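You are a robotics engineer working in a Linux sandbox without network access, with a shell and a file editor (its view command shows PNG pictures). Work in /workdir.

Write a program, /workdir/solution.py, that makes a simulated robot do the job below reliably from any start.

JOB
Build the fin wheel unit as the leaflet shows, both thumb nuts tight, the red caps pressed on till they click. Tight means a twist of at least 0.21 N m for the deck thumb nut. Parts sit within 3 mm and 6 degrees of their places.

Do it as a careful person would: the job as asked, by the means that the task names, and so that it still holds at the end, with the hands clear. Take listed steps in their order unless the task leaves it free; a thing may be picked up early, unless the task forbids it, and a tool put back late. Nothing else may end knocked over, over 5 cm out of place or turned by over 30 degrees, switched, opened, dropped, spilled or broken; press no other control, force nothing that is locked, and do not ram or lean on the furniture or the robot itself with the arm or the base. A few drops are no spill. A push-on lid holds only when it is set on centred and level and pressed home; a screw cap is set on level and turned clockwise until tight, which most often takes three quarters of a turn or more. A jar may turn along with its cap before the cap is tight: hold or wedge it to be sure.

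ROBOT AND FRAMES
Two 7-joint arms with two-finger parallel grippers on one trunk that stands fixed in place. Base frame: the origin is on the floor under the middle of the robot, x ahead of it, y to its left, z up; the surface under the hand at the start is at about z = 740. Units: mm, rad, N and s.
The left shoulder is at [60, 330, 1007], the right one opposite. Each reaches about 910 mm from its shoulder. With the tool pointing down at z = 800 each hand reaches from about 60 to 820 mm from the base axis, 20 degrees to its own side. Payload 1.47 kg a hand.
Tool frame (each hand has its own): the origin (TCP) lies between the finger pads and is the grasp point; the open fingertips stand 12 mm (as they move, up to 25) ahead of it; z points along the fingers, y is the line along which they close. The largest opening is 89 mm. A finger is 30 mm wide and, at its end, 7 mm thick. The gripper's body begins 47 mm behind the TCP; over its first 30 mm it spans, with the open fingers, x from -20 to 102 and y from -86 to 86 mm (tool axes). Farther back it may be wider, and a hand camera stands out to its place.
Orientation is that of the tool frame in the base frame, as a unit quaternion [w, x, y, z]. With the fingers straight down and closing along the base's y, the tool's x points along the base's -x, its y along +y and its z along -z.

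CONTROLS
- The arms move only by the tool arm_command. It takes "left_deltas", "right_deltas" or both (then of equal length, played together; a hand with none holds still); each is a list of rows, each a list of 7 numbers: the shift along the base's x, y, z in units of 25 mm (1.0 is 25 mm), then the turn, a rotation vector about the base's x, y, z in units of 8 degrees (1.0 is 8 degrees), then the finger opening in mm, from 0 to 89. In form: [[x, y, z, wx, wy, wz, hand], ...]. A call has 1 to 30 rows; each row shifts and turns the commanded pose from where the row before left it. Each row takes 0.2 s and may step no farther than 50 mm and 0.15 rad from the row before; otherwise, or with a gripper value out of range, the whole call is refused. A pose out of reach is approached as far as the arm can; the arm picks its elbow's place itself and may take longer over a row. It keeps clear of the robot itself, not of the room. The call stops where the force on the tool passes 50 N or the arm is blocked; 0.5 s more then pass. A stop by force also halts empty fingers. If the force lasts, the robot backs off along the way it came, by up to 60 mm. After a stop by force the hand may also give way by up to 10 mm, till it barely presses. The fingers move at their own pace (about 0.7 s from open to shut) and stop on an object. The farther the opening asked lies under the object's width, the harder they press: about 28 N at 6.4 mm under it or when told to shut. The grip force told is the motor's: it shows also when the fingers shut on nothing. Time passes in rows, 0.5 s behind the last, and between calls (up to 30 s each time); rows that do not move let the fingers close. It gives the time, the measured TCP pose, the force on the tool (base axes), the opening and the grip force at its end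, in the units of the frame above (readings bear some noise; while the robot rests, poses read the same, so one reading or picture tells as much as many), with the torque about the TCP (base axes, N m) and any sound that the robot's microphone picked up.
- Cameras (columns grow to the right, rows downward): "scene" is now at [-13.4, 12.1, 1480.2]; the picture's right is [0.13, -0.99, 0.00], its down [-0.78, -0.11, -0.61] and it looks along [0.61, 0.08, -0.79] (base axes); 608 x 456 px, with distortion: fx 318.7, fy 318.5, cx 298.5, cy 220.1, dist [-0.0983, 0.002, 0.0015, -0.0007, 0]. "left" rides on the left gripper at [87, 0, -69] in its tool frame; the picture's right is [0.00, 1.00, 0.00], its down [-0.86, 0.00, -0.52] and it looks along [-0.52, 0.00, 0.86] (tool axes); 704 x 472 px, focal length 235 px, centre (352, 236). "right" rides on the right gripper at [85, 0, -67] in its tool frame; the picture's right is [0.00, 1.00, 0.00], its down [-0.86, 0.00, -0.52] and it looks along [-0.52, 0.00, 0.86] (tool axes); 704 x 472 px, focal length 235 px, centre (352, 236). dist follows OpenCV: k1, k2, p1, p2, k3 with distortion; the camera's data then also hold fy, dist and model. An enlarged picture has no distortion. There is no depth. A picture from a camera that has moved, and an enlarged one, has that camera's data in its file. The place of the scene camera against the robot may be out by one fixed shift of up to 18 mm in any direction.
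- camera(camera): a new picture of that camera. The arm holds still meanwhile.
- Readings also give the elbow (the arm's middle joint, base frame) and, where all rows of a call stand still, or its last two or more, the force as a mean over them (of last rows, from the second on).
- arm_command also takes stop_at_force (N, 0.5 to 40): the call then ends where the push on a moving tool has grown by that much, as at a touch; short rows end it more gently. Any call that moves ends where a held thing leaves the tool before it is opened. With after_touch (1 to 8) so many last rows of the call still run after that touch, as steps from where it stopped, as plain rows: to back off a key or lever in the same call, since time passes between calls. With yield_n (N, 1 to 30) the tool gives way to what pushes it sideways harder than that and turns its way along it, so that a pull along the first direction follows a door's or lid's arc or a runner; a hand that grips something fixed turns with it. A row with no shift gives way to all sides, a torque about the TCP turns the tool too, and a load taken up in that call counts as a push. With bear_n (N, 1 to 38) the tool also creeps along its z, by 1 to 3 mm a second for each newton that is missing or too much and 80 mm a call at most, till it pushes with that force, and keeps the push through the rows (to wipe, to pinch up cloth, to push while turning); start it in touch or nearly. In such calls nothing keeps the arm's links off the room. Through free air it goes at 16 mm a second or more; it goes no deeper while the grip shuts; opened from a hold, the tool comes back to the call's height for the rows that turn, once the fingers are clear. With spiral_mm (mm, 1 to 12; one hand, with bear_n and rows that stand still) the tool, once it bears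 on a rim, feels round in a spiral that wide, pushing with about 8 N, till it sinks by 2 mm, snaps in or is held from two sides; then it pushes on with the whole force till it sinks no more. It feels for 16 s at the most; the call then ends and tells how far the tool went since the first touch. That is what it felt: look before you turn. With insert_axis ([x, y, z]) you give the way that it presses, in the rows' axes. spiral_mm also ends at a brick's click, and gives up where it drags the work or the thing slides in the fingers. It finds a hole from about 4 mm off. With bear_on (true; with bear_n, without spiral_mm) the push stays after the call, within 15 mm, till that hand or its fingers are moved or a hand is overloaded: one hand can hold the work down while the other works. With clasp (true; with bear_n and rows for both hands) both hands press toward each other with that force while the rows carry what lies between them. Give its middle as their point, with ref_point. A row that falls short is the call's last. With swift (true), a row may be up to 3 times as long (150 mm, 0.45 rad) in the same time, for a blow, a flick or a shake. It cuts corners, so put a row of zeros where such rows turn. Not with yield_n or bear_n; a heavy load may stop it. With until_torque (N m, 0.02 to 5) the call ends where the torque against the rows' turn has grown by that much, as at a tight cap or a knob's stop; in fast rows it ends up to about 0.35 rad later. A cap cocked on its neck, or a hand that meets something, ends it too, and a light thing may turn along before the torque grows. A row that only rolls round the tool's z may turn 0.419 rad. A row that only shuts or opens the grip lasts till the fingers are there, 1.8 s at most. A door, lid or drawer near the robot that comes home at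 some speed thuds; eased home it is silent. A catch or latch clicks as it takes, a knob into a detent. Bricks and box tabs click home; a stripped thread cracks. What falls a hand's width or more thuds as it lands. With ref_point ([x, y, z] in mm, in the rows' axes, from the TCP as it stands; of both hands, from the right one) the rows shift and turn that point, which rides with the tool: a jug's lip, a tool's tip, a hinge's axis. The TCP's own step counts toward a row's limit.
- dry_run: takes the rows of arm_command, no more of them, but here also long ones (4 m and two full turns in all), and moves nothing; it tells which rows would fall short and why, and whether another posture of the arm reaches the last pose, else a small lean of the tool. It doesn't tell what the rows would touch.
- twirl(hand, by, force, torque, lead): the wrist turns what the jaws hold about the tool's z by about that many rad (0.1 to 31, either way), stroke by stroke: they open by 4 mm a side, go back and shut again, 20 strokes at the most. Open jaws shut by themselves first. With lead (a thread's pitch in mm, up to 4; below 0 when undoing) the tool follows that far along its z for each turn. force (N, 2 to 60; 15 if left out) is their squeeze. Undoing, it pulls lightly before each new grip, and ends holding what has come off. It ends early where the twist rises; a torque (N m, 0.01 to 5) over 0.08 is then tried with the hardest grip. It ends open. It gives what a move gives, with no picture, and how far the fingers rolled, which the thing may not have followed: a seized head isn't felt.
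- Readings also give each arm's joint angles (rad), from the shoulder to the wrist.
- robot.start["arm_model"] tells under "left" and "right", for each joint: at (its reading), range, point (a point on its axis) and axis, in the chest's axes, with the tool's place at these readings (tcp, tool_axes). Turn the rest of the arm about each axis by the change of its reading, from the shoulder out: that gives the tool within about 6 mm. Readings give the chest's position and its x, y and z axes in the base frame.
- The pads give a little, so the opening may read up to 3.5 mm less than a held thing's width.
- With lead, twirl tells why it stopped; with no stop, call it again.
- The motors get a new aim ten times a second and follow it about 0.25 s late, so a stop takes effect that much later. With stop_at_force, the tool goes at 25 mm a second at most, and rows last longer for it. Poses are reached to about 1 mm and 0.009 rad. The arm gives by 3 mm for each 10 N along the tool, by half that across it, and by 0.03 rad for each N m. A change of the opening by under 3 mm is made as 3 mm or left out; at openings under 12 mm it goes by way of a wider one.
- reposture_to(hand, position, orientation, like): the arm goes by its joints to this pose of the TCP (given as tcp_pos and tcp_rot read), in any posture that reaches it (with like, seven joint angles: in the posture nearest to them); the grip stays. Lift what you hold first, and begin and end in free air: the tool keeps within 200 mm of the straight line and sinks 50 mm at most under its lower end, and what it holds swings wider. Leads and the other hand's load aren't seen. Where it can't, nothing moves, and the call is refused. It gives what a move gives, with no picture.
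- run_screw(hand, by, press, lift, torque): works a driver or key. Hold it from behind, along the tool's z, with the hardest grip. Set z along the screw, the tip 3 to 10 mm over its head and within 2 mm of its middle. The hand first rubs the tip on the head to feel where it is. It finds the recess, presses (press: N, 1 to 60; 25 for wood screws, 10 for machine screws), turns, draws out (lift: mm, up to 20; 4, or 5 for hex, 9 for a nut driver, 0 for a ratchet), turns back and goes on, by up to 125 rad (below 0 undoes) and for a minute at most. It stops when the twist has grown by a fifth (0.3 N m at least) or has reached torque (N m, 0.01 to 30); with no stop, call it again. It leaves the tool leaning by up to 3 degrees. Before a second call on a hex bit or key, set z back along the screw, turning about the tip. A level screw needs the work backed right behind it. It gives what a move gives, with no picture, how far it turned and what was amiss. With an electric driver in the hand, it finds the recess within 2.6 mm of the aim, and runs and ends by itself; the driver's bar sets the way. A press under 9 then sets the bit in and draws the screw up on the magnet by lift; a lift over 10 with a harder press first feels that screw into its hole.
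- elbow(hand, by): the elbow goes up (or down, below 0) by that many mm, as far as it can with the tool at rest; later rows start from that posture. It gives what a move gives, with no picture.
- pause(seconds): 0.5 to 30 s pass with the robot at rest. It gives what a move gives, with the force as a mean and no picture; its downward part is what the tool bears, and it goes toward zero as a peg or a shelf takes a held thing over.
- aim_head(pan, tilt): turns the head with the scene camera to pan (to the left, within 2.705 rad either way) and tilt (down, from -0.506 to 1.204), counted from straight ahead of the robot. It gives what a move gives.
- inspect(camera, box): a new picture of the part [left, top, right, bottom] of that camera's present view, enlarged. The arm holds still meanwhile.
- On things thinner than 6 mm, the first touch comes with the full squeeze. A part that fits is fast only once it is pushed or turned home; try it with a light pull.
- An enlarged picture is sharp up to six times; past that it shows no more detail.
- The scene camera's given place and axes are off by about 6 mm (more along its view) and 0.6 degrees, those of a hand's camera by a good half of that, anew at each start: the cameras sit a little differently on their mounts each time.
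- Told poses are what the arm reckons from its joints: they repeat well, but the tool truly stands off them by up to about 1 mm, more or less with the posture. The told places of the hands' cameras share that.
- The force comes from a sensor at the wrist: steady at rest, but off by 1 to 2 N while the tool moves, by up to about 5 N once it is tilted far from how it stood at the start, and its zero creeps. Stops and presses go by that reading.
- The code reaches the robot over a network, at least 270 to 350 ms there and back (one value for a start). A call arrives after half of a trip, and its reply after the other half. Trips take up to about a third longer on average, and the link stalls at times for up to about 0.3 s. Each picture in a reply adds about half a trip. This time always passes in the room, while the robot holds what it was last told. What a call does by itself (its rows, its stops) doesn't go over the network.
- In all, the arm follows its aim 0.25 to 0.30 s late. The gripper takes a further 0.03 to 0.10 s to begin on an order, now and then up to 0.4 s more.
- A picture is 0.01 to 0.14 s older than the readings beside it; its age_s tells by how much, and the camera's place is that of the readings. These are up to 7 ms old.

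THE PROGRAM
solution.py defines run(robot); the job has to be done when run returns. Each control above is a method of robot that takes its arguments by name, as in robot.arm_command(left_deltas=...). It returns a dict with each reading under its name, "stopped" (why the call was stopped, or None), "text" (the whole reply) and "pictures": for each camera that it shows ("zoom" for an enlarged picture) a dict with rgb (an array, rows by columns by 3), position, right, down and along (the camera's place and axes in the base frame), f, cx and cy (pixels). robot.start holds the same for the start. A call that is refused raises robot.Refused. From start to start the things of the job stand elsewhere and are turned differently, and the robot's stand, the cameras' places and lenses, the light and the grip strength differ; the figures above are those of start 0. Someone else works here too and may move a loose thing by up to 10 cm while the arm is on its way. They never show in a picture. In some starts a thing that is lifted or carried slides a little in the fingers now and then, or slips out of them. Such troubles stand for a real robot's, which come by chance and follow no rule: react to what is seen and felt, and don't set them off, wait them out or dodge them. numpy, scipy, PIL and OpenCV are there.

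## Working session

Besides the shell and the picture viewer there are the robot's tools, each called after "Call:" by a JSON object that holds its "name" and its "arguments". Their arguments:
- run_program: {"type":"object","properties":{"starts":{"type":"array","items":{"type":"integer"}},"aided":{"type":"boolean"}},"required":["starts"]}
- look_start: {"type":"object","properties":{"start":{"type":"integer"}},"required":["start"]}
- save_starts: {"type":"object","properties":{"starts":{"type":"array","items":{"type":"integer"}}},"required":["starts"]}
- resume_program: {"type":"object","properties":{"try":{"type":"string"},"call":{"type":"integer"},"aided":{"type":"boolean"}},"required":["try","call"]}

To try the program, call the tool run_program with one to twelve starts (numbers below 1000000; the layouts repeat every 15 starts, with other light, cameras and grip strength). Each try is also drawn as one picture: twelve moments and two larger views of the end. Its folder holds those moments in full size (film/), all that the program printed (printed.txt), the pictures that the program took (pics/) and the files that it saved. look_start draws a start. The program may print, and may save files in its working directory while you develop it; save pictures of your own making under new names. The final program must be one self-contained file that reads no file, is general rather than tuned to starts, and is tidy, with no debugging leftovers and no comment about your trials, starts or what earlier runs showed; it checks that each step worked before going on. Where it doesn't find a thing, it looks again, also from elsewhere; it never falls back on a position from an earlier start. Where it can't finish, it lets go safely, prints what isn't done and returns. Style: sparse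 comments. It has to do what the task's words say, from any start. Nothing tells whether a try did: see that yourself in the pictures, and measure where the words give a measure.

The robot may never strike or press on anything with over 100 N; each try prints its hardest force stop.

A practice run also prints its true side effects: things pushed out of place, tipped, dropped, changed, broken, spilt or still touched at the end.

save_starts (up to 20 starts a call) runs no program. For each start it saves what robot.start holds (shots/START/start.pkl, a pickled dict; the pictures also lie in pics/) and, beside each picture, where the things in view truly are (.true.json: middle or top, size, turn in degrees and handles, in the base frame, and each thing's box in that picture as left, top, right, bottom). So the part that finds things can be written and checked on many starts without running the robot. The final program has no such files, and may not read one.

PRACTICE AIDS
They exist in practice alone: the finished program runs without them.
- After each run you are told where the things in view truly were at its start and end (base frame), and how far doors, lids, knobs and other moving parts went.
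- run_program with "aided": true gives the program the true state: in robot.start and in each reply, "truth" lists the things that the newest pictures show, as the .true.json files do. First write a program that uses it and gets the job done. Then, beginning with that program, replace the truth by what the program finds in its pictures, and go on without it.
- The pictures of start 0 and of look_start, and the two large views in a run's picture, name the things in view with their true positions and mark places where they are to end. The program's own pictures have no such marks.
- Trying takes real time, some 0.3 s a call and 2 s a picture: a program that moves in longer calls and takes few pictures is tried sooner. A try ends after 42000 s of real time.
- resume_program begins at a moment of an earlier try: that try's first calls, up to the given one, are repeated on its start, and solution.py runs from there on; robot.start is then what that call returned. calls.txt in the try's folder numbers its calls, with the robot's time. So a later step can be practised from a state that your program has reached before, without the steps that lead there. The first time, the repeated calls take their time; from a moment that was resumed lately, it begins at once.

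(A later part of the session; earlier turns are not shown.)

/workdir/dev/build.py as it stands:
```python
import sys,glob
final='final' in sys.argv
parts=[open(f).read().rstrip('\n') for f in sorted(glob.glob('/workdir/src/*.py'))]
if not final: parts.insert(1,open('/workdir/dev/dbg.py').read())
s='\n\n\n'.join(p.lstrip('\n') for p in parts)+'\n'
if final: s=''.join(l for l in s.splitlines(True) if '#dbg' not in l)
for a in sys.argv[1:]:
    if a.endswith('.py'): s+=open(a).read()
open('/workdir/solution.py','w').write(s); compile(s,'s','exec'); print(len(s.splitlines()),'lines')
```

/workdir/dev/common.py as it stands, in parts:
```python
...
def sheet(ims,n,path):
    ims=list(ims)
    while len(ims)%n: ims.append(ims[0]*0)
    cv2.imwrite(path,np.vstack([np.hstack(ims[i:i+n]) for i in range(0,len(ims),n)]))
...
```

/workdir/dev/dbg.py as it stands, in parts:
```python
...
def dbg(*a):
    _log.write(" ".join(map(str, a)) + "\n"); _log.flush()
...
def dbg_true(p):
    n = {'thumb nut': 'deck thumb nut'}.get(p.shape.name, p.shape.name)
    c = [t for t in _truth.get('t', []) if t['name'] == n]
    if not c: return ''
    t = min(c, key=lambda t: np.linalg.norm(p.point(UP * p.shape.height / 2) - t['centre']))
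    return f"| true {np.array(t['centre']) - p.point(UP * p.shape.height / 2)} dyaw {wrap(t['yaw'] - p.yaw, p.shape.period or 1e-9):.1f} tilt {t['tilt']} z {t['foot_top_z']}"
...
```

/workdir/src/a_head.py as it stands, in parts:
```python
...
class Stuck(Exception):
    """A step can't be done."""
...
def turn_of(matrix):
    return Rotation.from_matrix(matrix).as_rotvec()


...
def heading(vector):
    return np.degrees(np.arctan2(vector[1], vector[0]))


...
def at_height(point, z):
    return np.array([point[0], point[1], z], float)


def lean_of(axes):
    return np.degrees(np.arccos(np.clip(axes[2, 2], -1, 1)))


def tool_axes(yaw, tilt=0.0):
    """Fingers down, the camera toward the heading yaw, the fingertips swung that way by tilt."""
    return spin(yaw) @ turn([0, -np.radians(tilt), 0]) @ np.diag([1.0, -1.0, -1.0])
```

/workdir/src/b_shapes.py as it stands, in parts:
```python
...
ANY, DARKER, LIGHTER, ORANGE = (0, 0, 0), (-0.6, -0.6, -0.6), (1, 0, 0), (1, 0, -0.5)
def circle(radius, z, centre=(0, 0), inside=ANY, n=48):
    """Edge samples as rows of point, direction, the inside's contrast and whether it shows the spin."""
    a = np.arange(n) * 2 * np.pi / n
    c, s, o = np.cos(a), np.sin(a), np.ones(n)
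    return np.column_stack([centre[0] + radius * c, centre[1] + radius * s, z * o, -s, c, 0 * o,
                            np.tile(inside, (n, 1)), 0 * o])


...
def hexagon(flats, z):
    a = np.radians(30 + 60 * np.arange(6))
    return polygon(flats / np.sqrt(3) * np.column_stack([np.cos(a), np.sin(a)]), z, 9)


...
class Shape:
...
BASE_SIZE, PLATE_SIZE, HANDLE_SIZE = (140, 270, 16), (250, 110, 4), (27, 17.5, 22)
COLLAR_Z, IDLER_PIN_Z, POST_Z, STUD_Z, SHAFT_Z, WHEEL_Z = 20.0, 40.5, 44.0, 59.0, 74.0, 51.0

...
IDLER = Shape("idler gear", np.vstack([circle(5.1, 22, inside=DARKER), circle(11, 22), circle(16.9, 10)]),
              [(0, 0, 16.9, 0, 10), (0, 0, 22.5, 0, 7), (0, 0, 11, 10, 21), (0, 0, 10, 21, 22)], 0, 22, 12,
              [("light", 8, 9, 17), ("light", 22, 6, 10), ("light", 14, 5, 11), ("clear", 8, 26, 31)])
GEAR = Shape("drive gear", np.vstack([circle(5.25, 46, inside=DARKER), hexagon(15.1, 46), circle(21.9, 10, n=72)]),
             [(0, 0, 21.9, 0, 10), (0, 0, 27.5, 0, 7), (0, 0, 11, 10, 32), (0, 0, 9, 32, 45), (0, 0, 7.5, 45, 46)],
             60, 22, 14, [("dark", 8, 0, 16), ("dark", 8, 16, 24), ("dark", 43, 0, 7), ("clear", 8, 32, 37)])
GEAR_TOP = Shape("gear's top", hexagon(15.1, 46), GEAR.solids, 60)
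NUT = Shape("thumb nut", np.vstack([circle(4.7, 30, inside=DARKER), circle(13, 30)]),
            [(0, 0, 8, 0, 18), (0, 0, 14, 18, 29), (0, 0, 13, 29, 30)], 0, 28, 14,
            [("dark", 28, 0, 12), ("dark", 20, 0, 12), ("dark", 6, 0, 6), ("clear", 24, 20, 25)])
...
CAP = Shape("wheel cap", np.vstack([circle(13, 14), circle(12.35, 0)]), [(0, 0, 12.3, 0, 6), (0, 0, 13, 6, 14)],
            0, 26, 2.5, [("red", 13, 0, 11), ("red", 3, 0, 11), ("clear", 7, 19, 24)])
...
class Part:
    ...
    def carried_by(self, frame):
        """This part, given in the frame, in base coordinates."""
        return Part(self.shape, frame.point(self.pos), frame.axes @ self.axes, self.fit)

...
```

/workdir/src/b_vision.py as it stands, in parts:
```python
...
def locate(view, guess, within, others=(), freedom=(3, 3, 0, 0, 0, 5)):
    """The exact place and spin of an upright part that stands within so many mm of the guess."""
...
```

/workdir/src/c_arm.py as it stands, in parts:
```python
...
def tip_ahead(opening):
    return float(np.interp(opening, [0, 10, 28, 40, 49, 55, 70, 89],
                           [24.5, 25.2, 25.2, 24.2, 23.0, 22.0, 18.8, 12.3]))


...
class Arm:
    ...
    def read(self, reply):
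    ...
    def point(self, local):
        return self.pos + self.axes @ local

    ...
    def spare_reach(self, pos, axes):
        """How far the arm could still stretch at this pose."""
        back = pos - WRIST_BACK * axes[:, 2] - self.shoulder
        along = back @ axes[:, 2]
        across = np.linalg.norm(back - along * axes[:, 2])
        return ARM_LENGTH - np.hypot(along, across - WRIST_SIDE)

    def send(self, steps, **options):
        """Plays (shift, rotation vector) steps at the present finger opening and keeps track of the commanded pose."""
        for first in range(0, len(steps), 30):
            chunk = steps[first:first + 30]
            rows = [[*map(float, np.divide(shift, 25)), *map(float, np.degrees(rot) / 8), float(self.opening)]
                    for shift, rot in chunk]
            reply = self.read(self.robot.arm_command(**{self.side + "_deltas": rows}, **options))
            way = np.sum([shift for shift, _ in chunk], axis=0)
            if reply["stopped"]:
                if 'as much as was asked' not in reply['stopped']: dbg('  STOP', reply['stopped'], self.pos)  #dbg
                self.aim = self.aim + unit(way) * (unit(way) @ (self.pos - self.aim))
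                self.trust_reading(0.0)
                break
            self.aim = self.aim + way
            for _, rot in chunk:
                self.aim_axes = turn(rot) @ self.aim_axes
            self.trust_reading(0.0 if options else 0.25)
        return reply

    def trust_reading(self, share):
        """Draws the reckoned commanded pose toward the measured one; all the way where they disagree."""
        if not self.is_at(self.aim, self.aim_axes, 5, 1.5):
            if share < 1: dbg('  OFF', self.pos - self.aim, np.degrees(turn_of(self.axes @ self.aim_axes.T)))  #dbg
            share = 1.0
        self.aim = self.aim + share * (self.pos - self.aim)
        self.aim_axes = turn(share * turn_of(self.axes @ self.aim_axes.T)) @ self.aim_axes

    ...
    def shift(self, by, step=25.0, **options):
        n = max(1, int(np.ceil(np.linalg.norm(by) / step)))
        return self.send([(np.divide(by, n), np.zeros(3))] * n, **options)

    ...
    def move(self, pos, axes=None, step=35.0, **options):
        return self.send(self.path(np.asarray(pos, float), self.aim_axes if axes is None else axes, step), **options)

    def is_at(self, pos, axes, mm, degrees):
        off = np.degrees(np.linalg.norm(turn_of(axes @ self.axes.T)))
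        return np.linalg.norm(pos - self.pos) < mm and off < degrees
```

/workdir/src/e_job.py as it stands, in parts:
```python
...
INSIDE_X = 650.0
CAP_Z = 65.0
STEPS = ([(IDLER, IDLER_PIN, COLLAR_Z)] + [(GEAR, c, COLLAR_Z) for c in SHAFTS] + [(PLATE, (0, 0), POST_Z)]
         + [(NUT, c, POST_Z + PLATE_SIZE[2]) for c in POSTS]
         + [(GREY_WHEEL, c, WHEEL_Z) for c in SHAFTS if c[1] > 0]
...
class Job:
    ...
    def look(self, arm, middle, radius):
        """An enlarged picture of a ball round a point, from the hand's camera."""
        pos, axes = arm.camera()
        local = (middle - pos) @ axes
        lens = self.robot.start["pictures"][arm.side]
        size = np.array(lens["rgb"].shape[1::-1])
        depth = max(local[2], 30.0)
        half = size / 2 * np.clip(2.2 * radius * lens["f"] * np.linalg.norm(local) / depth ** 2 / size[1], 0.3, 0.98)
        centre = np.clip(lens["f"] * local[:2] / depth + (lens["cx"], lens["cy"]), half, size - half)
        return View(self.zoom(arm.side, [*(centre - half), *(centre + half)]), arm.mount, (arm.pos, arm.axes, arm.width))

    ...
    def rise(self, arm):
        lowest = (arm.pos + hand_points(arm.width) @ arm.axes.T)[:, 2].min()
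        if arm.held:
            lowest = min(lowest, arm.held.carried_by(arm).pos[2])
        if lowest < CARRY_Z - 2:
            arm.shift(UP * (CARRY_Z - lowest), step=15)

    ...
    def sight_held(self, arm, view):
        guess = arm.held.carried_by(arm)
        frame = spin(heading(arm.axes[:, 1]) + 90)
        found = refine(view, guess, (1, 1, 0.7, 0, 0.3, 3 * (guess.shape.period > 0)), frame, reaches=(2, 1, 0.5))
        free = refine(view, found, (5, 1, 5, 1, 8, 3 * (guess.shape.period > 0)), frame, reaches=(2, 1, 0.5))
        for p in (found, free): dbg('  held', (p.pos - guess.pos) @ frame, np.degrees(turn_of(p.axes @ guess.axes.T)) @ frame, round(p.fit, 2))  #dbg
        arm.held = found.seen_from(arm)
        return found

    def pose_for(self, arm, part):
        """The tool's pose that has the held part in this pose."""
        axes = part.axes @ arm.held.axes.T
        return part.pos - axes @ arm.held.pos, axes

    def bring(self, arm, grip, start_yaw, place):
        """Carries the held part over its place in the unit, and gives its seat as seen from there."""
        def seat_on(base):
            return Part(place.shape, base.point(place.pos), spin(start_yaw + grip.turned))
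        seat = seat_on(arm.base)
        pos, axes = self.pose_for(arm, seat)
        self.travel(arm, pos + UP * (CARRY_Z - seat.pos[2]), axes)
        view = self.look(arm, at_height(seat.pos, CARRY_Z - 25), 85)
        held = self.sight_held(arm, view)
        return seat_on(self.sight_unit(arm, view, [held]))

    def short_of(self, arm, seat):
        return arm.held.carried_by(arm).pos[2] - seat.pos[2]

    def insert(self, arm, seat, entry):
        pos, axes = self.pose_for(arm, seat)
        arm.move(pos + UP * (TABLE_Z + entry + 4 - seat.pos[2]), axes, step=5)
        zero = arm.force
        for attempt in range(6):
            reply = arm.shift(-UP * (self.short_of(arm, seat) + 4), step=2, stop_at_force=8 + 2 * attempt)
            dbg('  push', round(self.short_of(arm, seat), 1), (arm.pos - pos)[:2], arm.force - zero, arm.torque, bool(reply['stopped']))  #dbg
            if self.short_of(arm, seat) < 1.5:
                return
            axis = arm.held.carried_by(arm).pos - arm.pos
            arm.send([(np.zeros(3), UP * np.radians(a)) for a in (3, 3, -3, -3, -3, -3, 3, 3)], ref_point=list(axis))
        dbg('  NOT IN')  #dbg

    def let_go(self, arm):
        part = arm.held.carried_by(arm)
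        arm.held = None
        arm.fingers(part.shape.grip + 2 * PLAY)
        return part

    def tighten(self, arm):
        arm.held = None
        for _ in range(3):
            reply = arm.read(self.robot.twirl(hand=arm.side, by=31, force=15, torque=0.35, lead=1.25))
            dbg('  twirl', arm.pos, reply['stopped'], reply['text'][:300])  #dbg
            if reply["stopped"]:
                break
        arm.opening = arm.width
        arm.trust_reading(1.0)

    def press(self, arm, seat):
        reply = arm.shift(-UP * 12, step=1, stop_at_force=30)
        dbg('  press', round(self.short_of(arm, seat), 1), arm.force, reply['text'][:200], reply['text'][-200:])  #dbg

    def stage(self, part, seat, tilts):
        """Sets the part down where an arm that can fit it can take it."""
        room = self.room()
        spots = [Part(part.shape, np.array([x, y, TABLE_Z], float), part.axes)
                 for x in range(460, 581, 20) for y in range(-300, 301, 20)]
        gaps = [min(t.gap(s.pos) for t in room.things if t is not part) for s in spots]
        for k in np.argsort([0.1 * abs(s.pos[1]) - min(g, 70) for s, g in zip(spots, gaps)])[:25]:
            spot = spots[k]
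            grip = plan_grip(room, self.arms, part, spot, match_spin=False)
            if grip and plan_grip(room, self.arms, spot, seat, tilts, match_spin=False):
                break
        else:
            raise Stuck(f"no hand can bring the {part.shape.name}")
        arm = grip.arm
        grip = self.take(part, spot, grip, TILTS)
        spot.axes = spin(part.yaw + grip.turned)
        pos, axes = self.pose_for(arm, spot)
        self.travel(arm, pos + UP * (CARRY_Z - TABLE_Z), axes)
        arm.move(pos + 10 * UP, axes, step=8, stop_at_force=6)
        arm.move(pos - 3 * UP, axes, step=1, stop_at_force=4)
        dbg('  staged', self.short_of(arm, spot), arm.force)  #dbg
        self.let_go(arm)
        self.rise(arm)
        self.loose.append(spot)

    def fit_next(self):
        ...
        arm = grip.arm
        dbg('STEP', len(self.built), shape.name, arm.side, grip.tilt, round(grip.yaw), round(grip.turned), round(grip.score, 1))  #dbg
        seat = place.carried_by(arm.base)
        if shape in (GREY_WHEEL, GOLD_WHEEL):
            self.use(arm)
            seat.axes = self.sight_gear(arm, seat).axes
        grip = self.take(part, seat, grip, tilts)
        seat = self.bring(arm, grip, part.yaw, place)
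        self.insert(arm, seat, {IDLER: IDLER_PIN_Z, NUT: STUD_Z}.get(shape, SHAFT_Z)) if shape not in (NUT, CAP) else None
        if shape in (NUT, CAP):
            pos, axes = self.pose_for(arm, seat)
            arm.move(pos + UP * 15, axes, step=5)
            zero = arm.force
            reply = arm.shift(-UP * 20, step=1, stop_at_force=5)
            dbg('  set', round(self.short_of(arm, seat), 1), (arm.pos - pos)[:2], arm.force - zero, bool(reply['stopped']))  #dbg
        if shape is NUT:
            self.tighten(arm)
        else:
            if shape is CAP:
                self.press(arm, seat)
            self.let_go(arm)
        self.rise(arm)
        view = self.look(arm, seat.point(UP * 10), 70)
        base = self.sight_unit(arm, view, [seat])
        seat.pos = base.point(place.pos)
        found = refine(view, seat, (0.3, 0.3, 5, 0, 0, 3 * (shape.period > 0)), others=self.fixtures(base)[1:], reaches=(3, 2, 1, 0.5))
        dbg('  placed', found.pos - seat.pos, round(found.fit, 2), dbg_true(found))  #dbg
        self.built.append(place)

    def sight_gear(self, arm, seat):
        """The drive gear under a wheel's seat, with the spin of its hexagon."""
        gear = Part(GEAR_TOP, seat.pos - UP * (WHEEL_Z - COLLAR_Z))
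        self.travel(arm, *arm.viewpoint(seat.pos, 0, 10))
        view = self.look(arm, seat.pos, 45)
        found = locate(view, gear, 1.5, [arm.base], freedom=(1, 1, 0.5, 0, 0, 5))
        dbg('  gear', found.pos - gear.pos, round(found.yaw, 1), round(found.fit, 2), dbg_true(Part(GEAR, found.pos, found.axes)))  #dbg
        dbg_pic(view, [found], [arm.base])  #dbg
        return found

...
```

```bash
cd /workdir && f=runs/011_start0/dbg.txt; sed -n '/STEP 12/,$p' $f | grep -vE "pic |sight|grip |^left_|^right_|^chest|^head|held" | cut -c1-220 | head -50; grep -n -i twirl runs/011_start0/calls.txt | cut -c1-200
```

```text
STEP 12 wheel cap left 0 -8 -8 -4.4
  shut 26.0 [ 0.51  0.31 -0.7 ] [-0.7  0.2  0. ]
  unit [-0.2   0.17  0.1 ] -0.03 0.48 53
  set 5.5 [ 1.3  -0.76] [ 5.  -2.3 -2.4] True
  OFF [ 1.58 -0.77  8.8 ] [-0.42 -0.26 -0.05]
  press 2.3 [-1.8  0.   9.3] time: 957.3
left joints allow a turn about the tool's z of: [3.491, -3.316]
  OFF [-1.25  1.2  -6.8 ] [-0.03  0.   -0.  ]
  unit [0.03 0.21 0.06] -0.01 0.55 48
  placed [-0.21  0.23 -0.09] 0.47 | true [ 0.29 -1.6   2.96] dyaw 0.0 tilt 0 z [808.0, 822.0]
STEP 13 wheel cap left 0 -16 -8 -4.7
  shut 25.6 [ 0.02 -0.27  0.3 ] [-0.9  0.1  0.2]
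  unit [-0.06  0.45  0.02] 0.01 0.15 16
  set 7.4 [ 0.82 -0.63] [ 3.3 -2.1  0.7] True
  OFF [ 1.47 -1.15  6.7 ] [-0.23 -0.32 -0.02]
  press 2.1 [-0.8 -1.4  8.6] time: 990.3
  OFF [-2.15  1.6  -7.78] [ 0.1   0.45 -0.  ]
  unit [0. 0. 0.] 0.0 0.0 10
  placed [-0.16  0.22 -0.16] 0.61 | true [ 0.36 -1.39  3.1 ] dyaw 0.0 tilt 0 z [808.0, 822.0]
STEP 14 wheel cap left 6 4 -20 -5.0
  shut 26.0 [ 0.13 -0.57  0.37] [-0.6  0.   0.5]
  unit [0.16 0.   0.01] -0.02 0.37 23
  set 1.6 [ 0.92 -0.37] [0.9 0.  0.9] True
  OFF [ 1.37 -0.47 11.6 ] [-0.06 -0.26  0.01]
  press 1.2 [-7.3  3.4 17.7] time: 1030.9
left joints allow a turn about the tool's z of: [3.665, -3.491]
  OFF [ -1.27   0.05 -11.76] [-0.01  0.    0.11]
  unit [-0.12 -0.19  0.01] -0.0 0.29 16
  placed [-0.12 -0.02 -1.21] 0.52 | true [ 0.23 -1.19  2.14] dyaw 0.0 tilt 0 z [806.0, 820.0]
STEP 15 wheel cap left 0 88 -112 -6.4
  shut 26.0 [ 0.04 -0.6   0.  ] [-1.   0.   0.6]
  unit [ 0.38  0.02 -0.01] 0.01 0.17 15
  set 8.4 [ 1.37 -1.32] [ 1.  -0.8  0.3] True
  OFF [ 2.08 -1.79  6.3 ] [-0.09 -0.27  0.19]
  press 2.7 [ 0.5 -1.1  7. ] time: 1066.4
left joints allow a turn about the tool's z of: [3.491, -3.316]
  OFF [-1.67  1.48 -6.5 ] [-0.02  0.47 -0.  ]
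  unit [0. 0. 0.] 0.0 0.0 0
  placed [-0.05  0.07  0.51] 0.57 | true [ 0.25 -1.29  2.43] dyaw -0.0 tilt 0 z [808.0, 822.0]
170:170 406.7 s twirl
171:171 466.1 s twirl
172:172 537.0 s twirl
191:191 632.5 s twirl
192:192 692.0 s twirl
193:193 757.2 s twirl
```

View /workdir/runs/011_start0/film.png

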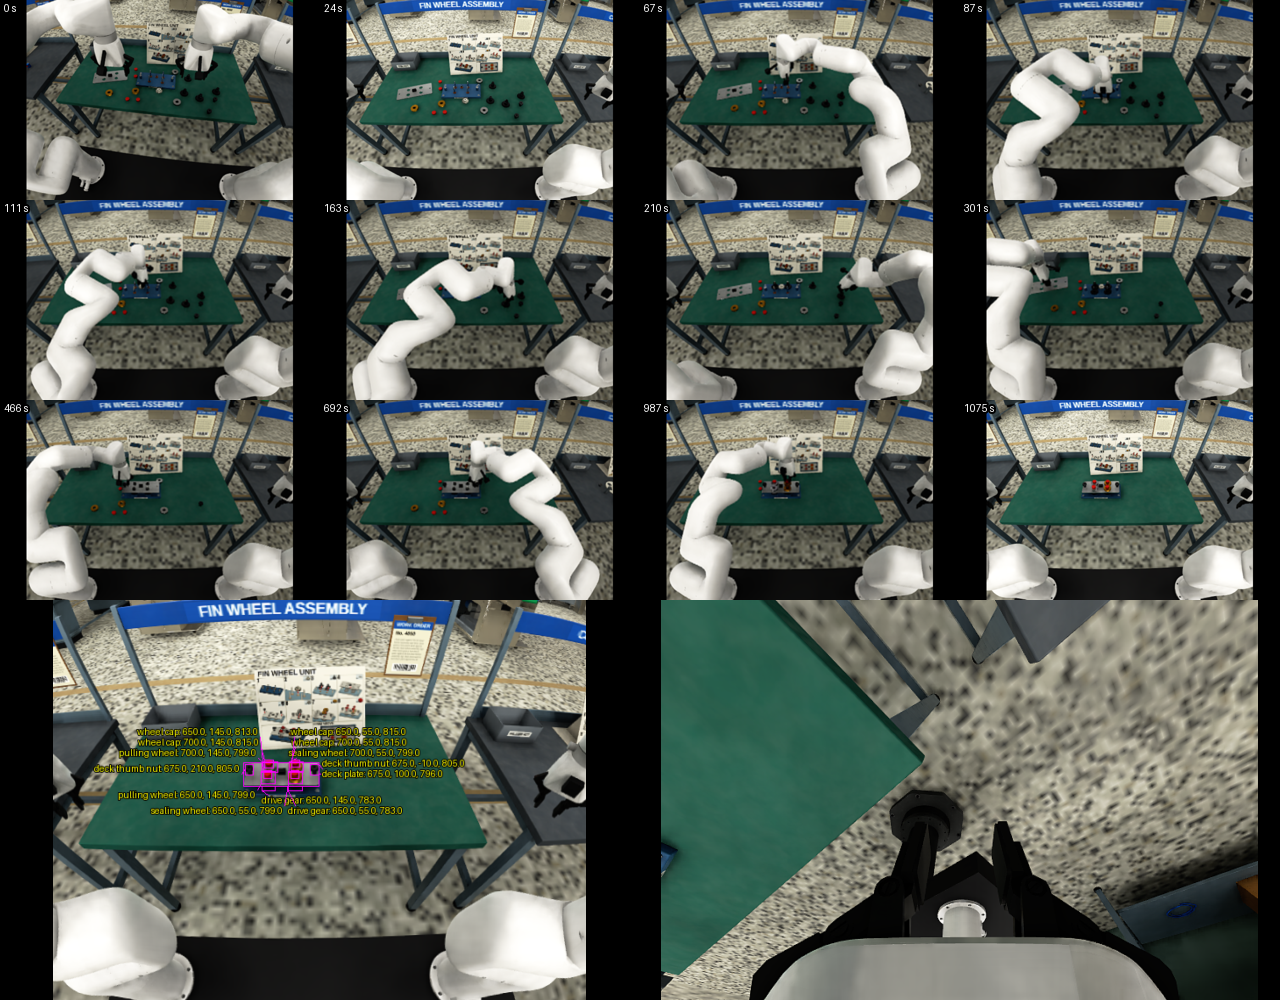

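```bash
cd /workdir && cat >> dev/dbg.py <<'E'
def dbg_text(reply):
    return ' ; '.join(l for l in reply['text'].splitlines() if not l.startswith(('left_', 'right_', 'chest', 'head', 'time', 'left joints', 'right joints')))
E
cat > dev/x_nut.py <<'E'

def run(robot):
    def show(tag,r): dbg(tag,r['left_tcp_pos'],r['left_ft_torque'],r['left_gripper_width'],r['left_gripper_force'],round(r['left_joint angles'][6],3),dbg_text(r))
    dbg(sorted(robot.start.keys()))
    r=robot.twirl(hand='left',by=31,force=15,torque=.35,lead=1.25); show('tw',r); dbg(sorted(k for k in r if not k.startswith(('left_','right_'))))
    r=robot.twirl(hand='left',by=3,force=15,torque=.35,lead=1.25); show('tw',r)
    r=robot.arm_command(left_deltas=[[0]*7]); show('shut',r)
    for k in range(14):
        r=robot.arm_command(left_deltas=[[0,0,0,0,0,-.25,0]]); show('turn',r)
E
python3 dev/build.py dev/x_nut.py; sed -n '283,292p' runs/011_start0/calls.txt; grep -n "95[0-9]\.\|94[0-9]\." runs/011_start0/calls.txt | cut -c1-120
```

```text
1136 lines
283 927.5 s inspect
284 931.6 s arm_command
285 932.0 s inspect
286 933.6 s arm_command
287 937.3 s arm_command
288 937.6 s inspect
289 938.9 s arm_command
290 941.2 s arm_command
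291 942.6 s arm_command
292 944.9 s arm_command
290:290 941.2 s arm_command
291:291 942.6 s arm_command
292:292 944.9 s arm_command
293:293 947.0 s arm_command
294:294 948.4 s arm_command
295:295 948.7 s inspect
296:296 950.4 s arm_command
297:297 954.0 s arm_command
298:298 957.3 s arm_command
299:299 958.9 s arm_command
```

Call:
{"name": "resume_program", "arguments": {"try": "runs/011_start0", "call": 171, "aided": true}}

```text
start 0: the program ran to its end; ended at 577 s after 17 calls; force stops 0; side effects: fin nut is still touched; picture: runs/012_start0/film.png
truly, at the start (base frame, mm): drive gear middle [586.0, -98.0, 763.0], turned 96.0 degrees; pulling wheel middle [780.0, -29.0, 747.0], turned 52.0 degrees; drive gear middle [625.0, -315.0, 763.0], turned 164.0 degrees; sealing wheel middle [561.0, 224.0, 747.0], turned -47.0 degrees; drive gear middle [556.0, -197.0, 763.0], turned -78.0 degrees; pulling wheel middle [505.0, -53.0, 747.0], turned 84.0 degrees; drive gear middle [723.0, -124.0, 763.0], turned -127.0 degrees; sealing wheel middle [525.0, 395.0, 747.0], turned -43.0 degrees; idler gear middle [585.0, 69.0, 751.0], turned -159.0 degrees; deck plate middle [680.0, 441.0, 751.0], turned -75.0 degrees; wheel cap middle [494.0, 193.0, 747.0], turned -60.0 degrees; wheel cap middle [490.0, 261.0, 747.0], turned -4.0 degrees; wheel cap middle [698.0, 254.0, 747.0], turned -116.0 degrees; wheel cap middle [774.0, 269.0, 747.0], turned -161.0 degrees; deck thumb nut middle [454.0, -246.0, 755.0], turned -140.0 degrees; deck thumb nut middle [547.0, -293.0, 755.0], turned -42.0 degrees
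truly, at the end (base frame, mm): drive gear middle [700.0, 145.0, 783.0], turned 45.0 degrees; pulling wheel middle [780.0, -29.0, 747.0], turned 52.0 degrees; drive gear middle [650.0, 145.0, 783.0], turned 180.0 degrees; sealing wheel middle [561.0, 224.0, 747.0], turned -47.0 degrees; drive gear middle [700.0, 55.0, 783.0], turned -67.0 degrees; pulling wheel middle [505.0, -53.0, 747.0], turned 84.0 degrees; drive gear middle [650.0, 54.0, 783.0], turned -120.0 degrees; sealing wheel middle [525.0, 395.0, 747.0], turned -43.0 degrees; idler gear middle [700.0, 100.0, 771.0], turned -177.0 degrees; deck plate middle [675.0, 100.0, 796.0], turned -90.0 degrees; wheel cap middle [494.0, 193.0, 747.0], turned -60.0 degrees; wheel cap middle [490.0, 261.0, 747.0], turned -4.0 degrees; wheel cap middle [698.0, 254.0, 747.0], turned -116.0 degrees; wheel cap middle [774.0, 269.0, 747.0], turned -161.0 degrees; deck thumb nut middle [675.0, 210.0, 805.0], turned -100.0 degrees; deck thumb nut middle [547.0, -293.0, 755.0], turned -42.0 degrees
```

```bash
cd /workdir && cut -c1-500 $(ls -d runs/012*)/dbg.txt
```

```text
['arm_model', 'chest axes', 'chest position', 'fingers rolled', 'head pan, tilt', 'left_elbow', 'left_ft_force', 'left_ft_torque', 'left_gripper_force', 'left_gripper_width', 'left_joint angles', 'left_mean force', 'left_tcp_pos', 'left_tcp_rot', 'pictures', 'right_elbow', 'right_ft_force', 'right_ft_torque', 'right_gripper_force', 'right_gripper_width', 'right_joint angles', 'right_mean force', 'right_tcp_pos', 'right_tcp_rot', 'stopped', 'strokes', 'text', 'time', 'truth']
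tw [675.1, 210.0, 829.4] [-0.05, -0.06, 0.0] 41.6 0.1 -1.52 fingers rolled: 9.128 ; strokes: 9
['chest axes', 'chest position', 'fingers rolled', 'head pan, tilt', 'pictures', 'stopped', 'strokes', 'text', 'time', 'truth']
tw [675.9, 209.0, 829.1] [-0.05, -0.1, -0.01] 41.6 0.0 -0.684 fingers rolled: 1.204 ; strokes: 3 ; stopped: the twist at the wrist rose to the torque asked for
shut [675.9, 209.1, 829.1] [-0.12, 0.03, 0.08] 27.6 28.2 -0.686 
turn [675.8, 209.1, 829.1] [-0.04, -0.08, 0.28] 27.6 28.1 -0.707 
turn [675.8, 209.1, 829.1] [-0.06, -0.08, 0.3] 27.6 27.8 -0.74 
turn [675.7, 209.2, 829.1] [-0.08, -0.06, 0.25] 27.9 28.1 -0.778 
turn [675.7, 209.2, 829.1] [-0.06, -0.08, 0.23] 27.9 27.9 -0.806 
turn [675.6, 209.2, 829.1] [-0.06, -0.06, 0.21] 27.6 28.2 -0.846 
turn [675.6, 209.2, 829.1] [-0.07, -0.07, 0.25] 27.6 27.8 -0.876 
turn [675.5, 209.1, 829.1] [-0.11, -0.09, 0.2] 27.6 27.6 -0.906 
turn [675.4, 209.2, 829.1] [-0.06, -0.16, 0.24] 27.6 28.1 -0.932 
turn [675.6, 208.8, 829.0] [-0.07, -0.04, 0.29] 27.6 27.7 -0.967 
turn [675.4, 208.9, 829.0] [-0.12, 0.07, 0.28] 27.6 27.9 -0.998 
turn [675.5, 208.5, 828.9] [-0.04, -0.08, 0.23] 27.9 28.3 -1.033 
turn [675.6, 208.3, 828.7] [-0.1, 0.04, 0.21] 27.9 27.4 -1.063 
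turn [675.5, 208.3, 828.6] [-0.12, 0.09, 0.15] 27.6 27.9 -1.098 
turn [675.5, 208.6, 828.6] [-0.09, -0.05, 0.2] 27.6 28.2 -1.131 
```

```bash
cd /workdir && cat > dev/x_cap.py <<'E'

def run(robot):
    def show(tag,r):
        c=[(t['foot_top_z'],t['tilt']) for t in r['truth'] if t['name']=='wheel cap' and t['centre'][2]>780]
        dbg(tag,r['left_tcp_pos'],r['left_ft_force'],r['left_ft_torque'],r['left_gripper_width'],dbg_text(r)[:250])
    show('0',robot.start)
    for k in range(12):
        r=robot.arm_command(left_deltas=[[0,0,-.04,0,0,0,0]]*2); show('down',r)
        if r['left_ft_force'][2]>38: break
    r=robot.arm_command(left_deltas=[[0,0,.08,0,0,0,0]]*k); show('up',r)
    r=robot.arm_command(left_deltas=[[0,0,0,0,0,0,36]]); show('open',r)
    r=robot.arm_command(left_deltas=[[0,0,1,0,0,0,36]]*2); show('up',r)
    r=robot.inspect(camera='left',box=[264,150,440,268])
    dbg([(t['foot_top_z'],t['tilt']) for t in r['truth'] if t['name']=='wheel cap' and t['centre'][2]>780])
E
python3 dev/build.py dev/x_cap.py
```

```text
1141 lines
```

Call:
{"name": "resume_program", "arguments": {"try": "runs/011_start0", "call": 297, "aided": true}}

```text
start 0: the program ran to its end; ended at 976 s after 16 calls; force stops 0; side effects: none; picture: runs/013_start0/film.png
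truly, at the start (base frame, mm): drive gear middle [586.0, -98.0, 763.0], turned 96.0 degrees; pulling wheel middle [780.0, -29.0, 747.0], turned 52.0 degrees; drive gear middle [625.0, -315.0, 763.0], turned 164.0 degrees; sealing wheel middle [561.0, 224.0, 747.0], turned -47.0 degrees; drive gear middle [556.0, -197.0, 763.0], turned -78.0 degrees; pulling wheel middle [505.0, -53.0, 747.0], turned 84.0 degrees; drive gear middle [723.0, -124.0, 763.0], turned -127.0 degrees; sealing wheel middle [525.0, 395.0, 747.0], turned -43.0 degrees; idler gear middle [585.0, 69.0, 751.0], turned -159.0 degrees; deck plate middle [680.0, 441.0, 751.0], turned -75.0 degrees; wheel cap middle [494.0, 193.0, 747.0], turned -60.0 degrees; wheel cap middle [490.0, 261.0, 747.0], turned -4.0 degrees; wheel cap middle [698.0, 254.0, 747.0], turned -116.0 degrees; wheel cap middle [774.0, 269.0, 747.0], turned -161.0 degrees; deck thumb nut middle [454.0, -246.0, 755.0], turned -140.0 degrees; deck thumb nut middle [547.0, -293.0, 755.0], turned -42.0 degrees
truly, at the end (base frame, mm): drive gear middle [700.0, 145.0, 783.0], turned 47.0 degrees; pulling wheel middle [650.0, 145.0, 799.0], turned 58.0 degrees; drive gear middle [650.0, 145.0, 783.0], turned 178.0 degrees; sealing wheel middle [700.0, 55.0, 799.0], turned -66.0 degrees; drive gear middle [700.0, 55.0, 783.0], turned -66.0 degrees; pulling wheel middle [700.0, 145.0, 799.0], turned 110.0 degrees; drive gear middle [650.0, 55.0, 783.0], turned -122.0 degrees; sealing wheel middle [650.0, 55.0, 799.0], turned -61.0 degrees; deck plate middle [675.0, 100.0, 796.0], turned -90.0 degrees; wheel cap middle [494.0, 193.0, 747.0], turned -60.0 degrees; wheel cap middle [700.0, 145.0, 815.0], turned -13.0 degrees; wheel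 cap middle [698.0, 254.0, 747.0], turned -116.0 degrees; wheel cap middle [774.0, 269.0, 747.0], turned -161.0 degrees; deck thumb nut middle [675.0, 210.0, 805.0], turned -100.0 degrees; deck thumb nut middle [675.0, -10.0, 805.0], turned -23.0 degrees; leaflet middle [969.0, -2.0, 873.0], turned -85.0 degrees
```

```bash
cd /workdir && cut -c1-300 $(ls -d runs/013*)/dbg.txt
```

```text
0 [701.6, 145.1, 837.6] [4.5, -2.3, -2.3] [-0.02, -0.24, 0.0] 26.0 stopped in row 14 (left hand): the force on the tool changed by as much as was asked; the commanded pose now lies on the row's line, as far along as the tool got
down [701.7, 145.2, 837.8] [2.7, -1.4, 0.8] [-0.06, -0.19, 0.0] 26.0 
down [701.6, 145.3, 836.5] [2.3, -1.3, 1.4] [-0.05, -0.17, 0.01] 26.0 
down [701.7, 145.1, 834.7] [2.4, -1.4, 1.9] [-0.01, -0.14, 0.01] 26.0 
down [701.7, 145.1, 834.7] [1.1, -1.0, 3.9] [0.01, -0.14, 0.0] 26.0 
down [701.7, 145.1, 834.6] [-0.6, -0.4, 6.8] [0.03, -0.07, 0.0] 26.0 
down [701.7, 145.2, 834.6] [-0.1, -0.4, 8.8] [0.06, -0.08, 0.0] 26.0 
down [702.2, 145.1, 834.6] [-1.4, 0.2, 11.4] [0.06, -0.03, 0.0] 26.0 
down [702.3, 144.9, 834.4] [-3.2, 0.6, 14.3] [0.08, 0.01, 0.0] 26.0 
down [702.3, 144.9, 834.4] [-5.0, 1.3, 17.0] [0.09, 0.07, 0.0] 26.0 
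down [702.3, 144.8, 834.3] [-6.9, 1.9, 19.9] [0.09, 0.09, 0.01] 26.0 
down [702.5, 144.6, 834.0] [-7.9, 2.3, 21.9] [0.08, 0.09, 0.01] 26.0 
down [703.0, 144.6, 832.2] [-5.2, 0.8, 21.4] [0.08, 0.04, 0.01] 26.0 
up [702.5, 144.8, 834.7] [7.4, -2.8, -3.6] [-0.03, -0.29, 0.02] 26.0 
open [702.4, 144.8, 834.3] [-0.7, 0.0, 0.1] [0.03, -0.11, 0.01] 35.9 
up [699.8, 145.8, 887.1] [-0.4, 0.0, 0.0] [0.03, -0.06, 0.0] 35.9 
[([808.0, 822.0], 0)]
```

```bash
cd /workdir && cat > dev/x_cap.py <<'E'

def run(robot):
    def show(tag,r):
        dbg(tag,r['left_tcp_pos'],r['left_ft_force'],r['left_ft_torque'],r['left_gripper_width'],dbg_text(r)[:250])
    def look():
        r=robot.inspect(camera='left',box=[264,150,440,268])
        dbg([(t['foot_top_z'],t['tilt']) for t in r['truth'] if t['name']=='wheel cap' and t['centre'][2]>780])
    r=robot.arm_command(left_deltas=[[0,0,-.04,0,0,0,0]]*7); show('down',r)
    r=robot.arm_command(left_deltas=[[0,0,.08,0,0,0,0]]*2); show('up',r)
    r=robot.arm_command(left_deltas=[[0,0,0,0,0,0,36]]); show('open',r)
    r=robot.arm_command(left_deltas=[[0,0,.5,0,0,0,36]]*2); show('up',r); look()
    r=robot.arm_command(left_deltas=[[0,0,0,0,0,0,0]]); show('shut',r)
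    r=robot.arm_command(left_deltas=[[0,0,-.08,0,0,0,0]]*12,stop_at_force=5); show('touch',r)
    for n in (15,20,25,30,34,38):
        r=robot.arm_command(left_deltas=[[0]*7]*5,bear_n=n); show('bear %d'%n,r)
    r=robot.arm_command(left_deltas=[[0,0,.5,0,0,0,0]]*4); show('up',r); look()
E
python3 dev/build.py dev/x_cap.py
```

```text
1143 lines
```

Call:
{"name": "resume_program", "arguments": {"try": "runs/011_start0", "call": 297, "aided": true}}

```text
start 0: the program ran to its end; ended at 979 s after 15 calls; force stops 0; side effects: none; picture: runs/014_start0/film.png
truly, at the start (base frame, mm): drive gear middle [586.0, -98.0, 763.0], turned 96.0 degrees; pulling wheel middle [780.0, -29.0, 747.0], turned 52.0 degrees; drive gear middle [625.0, -315.0, 763.0], turned 164.0 degrees; sealing wheel middle [561.0, 224.0, 747.0], turned -47.0 degrees; drive gear middle [556.0, -197.0, 763.0], turned -78.0 degrees; pulling wheel middle [505.0, -53.0, 747.0], turned 84.0 degrees; drive gear middle [723.0, -124.0, 763.0], turned -127.0 degrees; sealing wheel middle [525.0, 395.0, 747.0], turned -43.0 degrees; idler gear middle [585.0, 69.0, 751.0], turned -159.0 degrees; deck plate middle [680.0, 441.0, 751.0], turned -75.0 degrees; wheel cap middle [494.0, 193.0, 747.0], turned -60.0 degrees; wheel cap middle [490.0, 261.0, 747.0], turned -4.0 degrees; wheel cap middle [698.0, 254.0, 747.0], turned -116.0 degrees; wheel cap middle [774.0, 269.0, 747.0], turned -161.0 degrees; deck thumb nut middle [454.0, -246.0, 755.0], turned -140.0 degrees; deck thumb nut middle [547.0, -293.0, 755.0], turned -42.0 degrees
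truly, at the end (base frame, mm): drive gear middle [700.0, 145.0, 783.0], turned 47.0 degrees; pulling wheel middle [650.0, 145.0, 799.0], turned 58.0 degrees; drive gear middle [650.0, 145.0, 783.0], turned 178.0 degrees; sealing wheel middle [700.0, 55.0, 799.0], turned -66.0 degrees; drive gear middle [700.0, 55.0, 783.0], turned -66.0 degrees; pulling wheel middle [700.0, 145.0, 799.0], turned 110.0 degrees; drive gear middle [650.0, 55.0, 783.0], turned -122.0 degrees; sealing wheel middle [650.0, 55.0, 799.0], turned -61.0 degrees; idler gear middle [700.0, 100.0, 771.0], turned -179.0 degrees; deck plate middle [675.0, 100.0, 796.0], turned -90.0 degrees; wheel cap middle [494.0, 193.0, 747.0], turned -60.0 degrees; wheel cap middle [700.0, 145.0, 813.0], turned -13.0 degrees; wheel cap middle [698.0, 254.0, 747.0], turned -116.0 degrees; wheel cap middle [774.0, 269.0, 747.0], turned -161.0 degrees; deck thumb nut middle [675.0, 210.0, 805.0], turned -100.0 degrees; deck thumb nut middle [675.0, -10.0, 805.0], turned -23.0 degrees
```

```bash
cd /workdir && cut -c1-300 $(ls -d runs/014*)/dbg.txt
```

```text
down [701.6, 145.2, 834.6] [2.0, -1.4, 2.3] [0.01, -0.15, 0.01] 26.0 
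up [701.6, 145.3, 834.7] [4.3, -2.0, -1.4] [-0.03, -0.19, 0.01] 26.0 
open [701.5, 145.2, 834.5] [-0.7, 0.1, 0.0] [0.01, -0.11, 0.0] 35.9 
up [700.2, 146.5, 861.9] [-0.7, 0.1, 0.1] [0.01, -0.11, 0.0] 35.9 
[([808.0, 822.0], 0)]
shut [700.2, 146.3, 861.3] [-0.9, 0.1, 0.0] [0.01, -0.13, 0.0] 0.0 
touch [700.6, 146.0, 846.0] [-0.7, 0.2, 0.9] [0.0, -0.1, 0.0] 0.0 stopped in row 11 (left hand): the force on the tool changed by as much as was asked; the commanded pose now lies on the row's line, as far along as the tool got
bear 15 [701.5, 145.7, 845.6] [-5.8, 2.2, 14.9] [0.1, 0.13, 0.0] 0.0 
bear 20 [701.6, 145.7, 845.5] [-9.3, 3.4, 20.3] [0.12, 0.24, 0.0] 0.0 
bear 25 [701.6, 145.7, 845.4] [-12.4, 4.4, 25.8] [0.16, 0.35, 0.0] 0.0 
bear 30 [701.1, 145.9, 844.5] [-14.8, 5.1, 30.1] [0.2, 0.43, 0.02] 0.0 heard: snap
bear 34 [701.2, 145.9, 844.5] [-17.6, 6.0, 34.0] [0.22, 0.46, 0.02] 0.0 
bear 38 [701.3, 145.9, 844.4] [-20.0, 6.8, 38.0] [0.24, 0.54, 0.02] 0.0 
up [699.8, 146.3, 866.6] [-0.6, 0.4, 0.3] [-0.04, -0.09, 0.01] 0.0 
[([806.0, 820.0], 0)]
```

```bash
cd /workdir && grep -A1 -E "^  (gear|unit)" runs/011_start0/dbg.txt | grep -vE "^--" | paste - - | cut -c1-60,100-160 | sed -n '11,26p'; python3 - <<'E'
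exec(open('/workdir/dev/common.py').read())
sheet([cv2.imread('runs/011_start0/v%03d.jpg'%k) for k in (11,17,18,20)],2,'pics/c.png')
E
```

```text
  unit [0.19 0.23 0.07] 0.12 0.23 48	  pic 11
  unit [ 0.15  0.29 -0.19] -0.01 0.39 48	  pic 12
  unit [-0.11  0.28  0.04] -0.07 0.53 48	  pic 13
  unit [ 0.27 -0.37 -0.13] -0.0 0.61 32	  pic 14
  unit [-0.25 -0.31  0.05] 0.09 0.69 48	  pic 15
  unit [ 0.02 -0.2   0.02] -0.03 0.6 32	  pic 16
  gear [ 1.34 -1.45 -0.15] -9.5 0.4 | true [-1.23  0.28  0.0pic 17
  unit [-0.11  0.07 -0.01] -0.0 0.17 16	  pic 18
  unit [0.16 0.06 0.11] -0.1 0.67 48	  pic 19
  gear [-0.62  0.09 -0.18] -1.1 0.87 | true [ 0.74 -1.3   0.pic 20
  unit [ 0.23  0.14 -0.07] 0.04 0.91 48	  pic 21
  unit [ 0.02  0.18 -0.24] -0.01 0.69 64	  pic 22
  gear [-0.18  0.2  -0.02] -5.8 0.99 | true [ 0.38 -1.37 -0. pic 23
  unit [-0.02 -0.01 -0.  ] 0.0 0.16 12	  pic 24
  unit [ 0.3  -0.09  0.06] 0.02 0.58 32	  pic 25
  gear [ 0.26 -0.36 -0.02] -1.3 0.94 | true [-0.06 -1.85 -0. pic 26
```

View /workdir/pics/c.png

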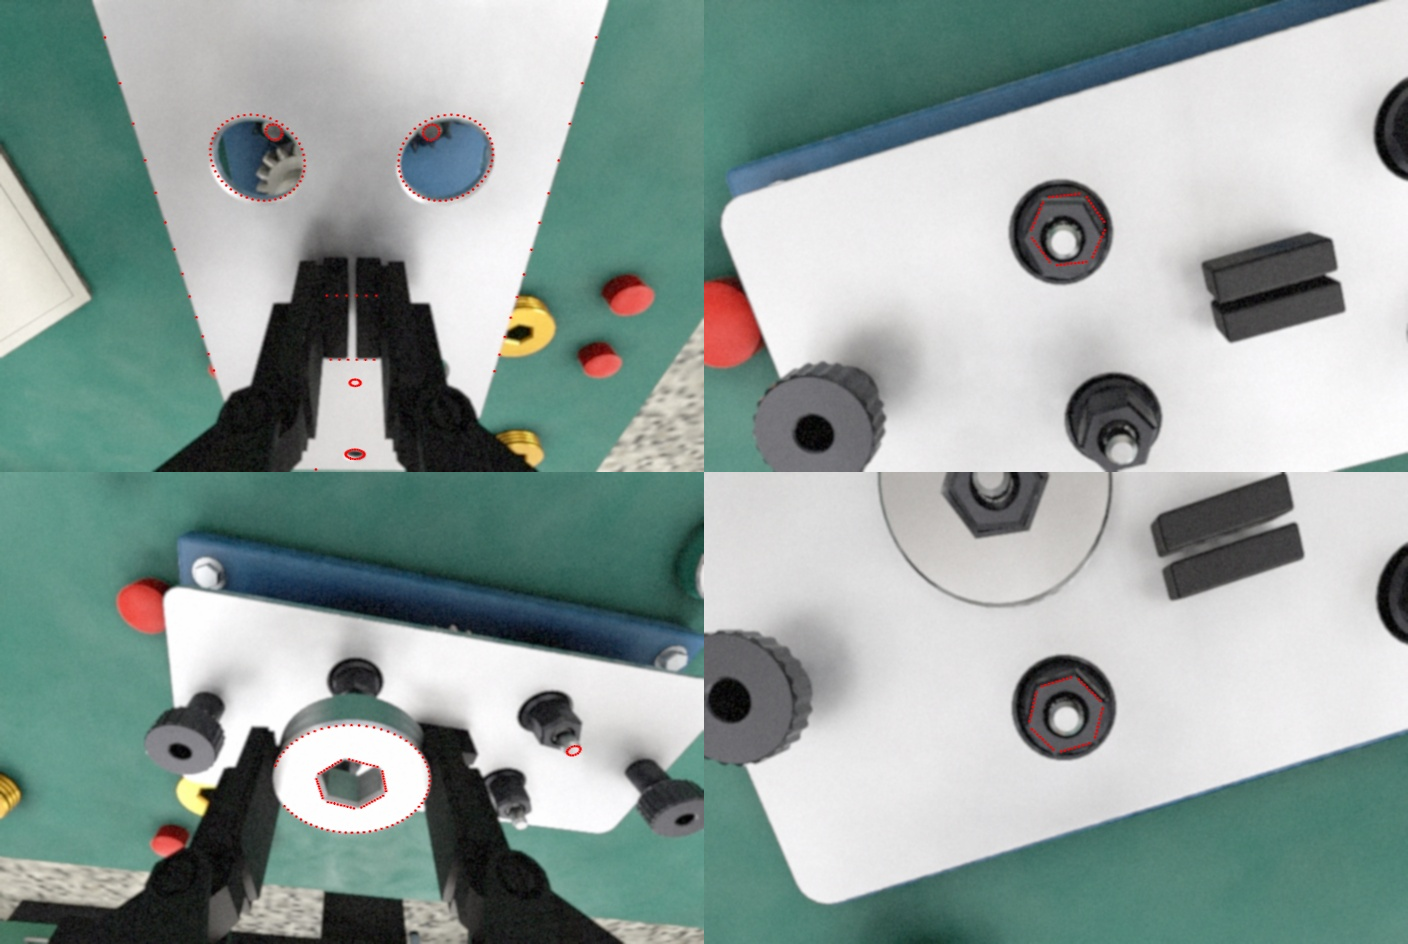

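```bash
cd /workdir && python3 - <<'E'
s=open('src/b_shapes.py').read()
s=s.replace("COLLAR_Z, IDLER_PIN_Z, POST_Z, STUD_Z, SHAFT_Z, WHEEL_Z = 20.0, 40.5, 44.0, 59.0, 74.0, 51.0","COLLAR_Z, POST_Z, NUT_Z, WHEEL_Z, CAP_Z = 20.0, 45.3, 49.5, 51.7, 66.0\nIDLER_PIN_Z, STUD_Z, SHAFT_Z = 40.5, 59.0, 74.0")
s=s.replace('''GEAR_TOP = Shape("gear's top", hexagon(15.1, 46), GEAR.solids, 60)''','''GEAR_TOP = Shape("gear's top", np.vstack([hexagon(15.1, 46), circle(2.6, SHAFT_Z - COLLAR_Z, inside=LIGHTER, n=32)]),
                 GEAR.solids, 60)''')
open('src/b_shapes.py','w').write(s)
s=open('src/e_job.py').read()
s=s.replace("CAP_Z = 65.0\n","").replace("POST_Z + PLATE_SIZE[2])","NUT_Z)").replace("size[1], 0.3, 0.98)","size[1], 0.2, 0.98)")
a=s.index("    def insert("); b=s.index("    def let_go(")
s=s[:a]+'''    def insert(self, arm, seat, entry, rest):
        """Lowers the held part over its pin till it rests, wiggling it where it catches."""
        pos, axes = self.pose_for(arm, seat)
        arm.move(pos + UP * (TABLE_Z + entry + 4 - seat.pos[2]), axes, step=5)
        zero = arm.force
        for attempt in range(7):
            reply = arm.shift(-UP * (self.short_of(arm, seat) - rest + 4), step=2, stop_at_force=6 + attempt)
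            dbg('  push', round(self.short_of(arm, seat), 1), (arm.pos - pos)[:2], arm.force - zero, bool(reply['stopped']), reply.get('heard', ''))  #dbg
            if self.short_of(arm, seat) < rest + 1.5:
                return
            swing = np.radians(min(2 + attempt, 5)) * UP
            arm.send([(np.zeros(3), k * swing) for k in (1, 1, -1, -1, -1, -1, 1, 1)],
                     ref_point=list(arm.held.carried_by(arm).pos - arm.pos))
        dbg('  NOT IN')  #dbg
        raise Stuck("not in")

'''+s[b:]
a=s.index("    def tighten("); b=s.index("    def stage(")
s=s[:a]+'''    def tighten(self, arm):
        arm.held = None
        for _ in range(7):
            reply = arm.read(self.robot.twirl(hand=arm.side, by=31, force=15, torque=0.33, lead=1.25))
            dbg('  twirl', arm.pos, dbg_text(reply))  #dbg
            if reply["stopped"]:
                break
        arm.opening = arm.width
        arm.trust_reading(1.0)

    def press(self, arm, seat):
        """Presses a cap home with the shut fingertips."""
        yaw = heading(arm.aim_axes[:, 1]) + 90
        axes = next(a for a in (tool_axes(yaw, t) for t in TILTS) if arm.spare_reach(seat.pos + 70 * UP, a) > 8)
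        tips = (-13 * min(1, lean_of(axes @ tool_axes(0)) / 3), 0, tip_ahead(0))
        arm.opening = 0.0
        arm.move(seat.pos + UP * (CAP.height + 10) - axes @ tips, axes, step=10)
        zero = arm.force
        arm.shift(-14 * UP, step=2, stop_at_force=5)
        for _ in range(20):
            load = arm.force - zero
            reply = arm.shift(0.15 * at_height(load, 0) - UP * np.clip((44 - load[2]) / 4, 1.5, 5), step=1.5)
            if "snap" in reply["text"] or (arm.force - zero)[2] > 40:
                break
        dbg('  press', _, arm.point(tips)[2] - seat.pos[2] - CAP.height, arm.force - zero, dbg_text(reply))  #dbg
        arm.move(arm.pos + 10 * UP, step=5)

'''+s[b:]
a=s.index("        self.insert(arm, seat, {IDLER"); b=s.index("        view = self.look(arm, seat.point(UP * 10), 70)")
s=s[:a]+'''        self.insert(arm, seat, *{IDLER: (IDLER_PIN_Z, 0), NUT: (STUD_Z, 7.5), CAP: (SHAFT_Z, 2)}.get(shape, (SHAFT_Z, 0)))
        if shape is NUT:
            self.tighten(arm)
        else:
            self.let_go(arm)
        self.rise(arm)
        if shape is CAP:
            self.press(arm, seat)
            self.rise(arm)
'''+s[b:]
s=s.replace("self.look(arm, seat.pos, 45)","self.look(arm, seat.pos + 14 * UP, 20)").replace("locate(view, gear, 1.5, [arm.base], freedom=(1, 1, 0.5, 0, 0, 5))","locate(view, gear, 1.5, freedom=(0.5, 0.5, 0.3, 0, 0, 5))")
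s=s.replace("        for p in (found, free): dbg('  held', (p.pos - guess.pos) @ frame, np.degrees(turn_of(p.axes @ guess.axes.T)) @ frame, round(p.fit, 2))  #dbg",
"        for p in (found, free): dbg('  held', (p.pos - guess.pos) @ frame, np.degrees(turn_of(p.axes @ guess.axes.T)) @ frame, round(p.fit, 2), arm.width, dbg_true(p))  #dbg")
s=s.replace("        held = self.sight_held(arm, view)\n","        if arm.width < 10: raise Stuck('dropped')\n        held = self.sight_held(arm, view)\n")
open('src/e_job.py','w').write(s)
s=open('src/c_arm.py').read()
s=s.replace("""        if not self.is_at(self.aim, self.aim_axes, 5, 1.5):""","""        if np.linalg.norm(self.force) > 6 and share < 1:
            return
        if not self.is_at(self.aim, self.aim_axes, 5, 1.5):""")
s=s.replace("""            way = np.sum(""","""            if 'heard' in reply['text']: dbg('  HEARD', dbg_text(reply), self.pos)  #dbg
            way = np.sum(""")
open('src/c_arm.py','w').write(s)
E
python3 dev/build.py; nproc
```

```text
1143 lines
2
```

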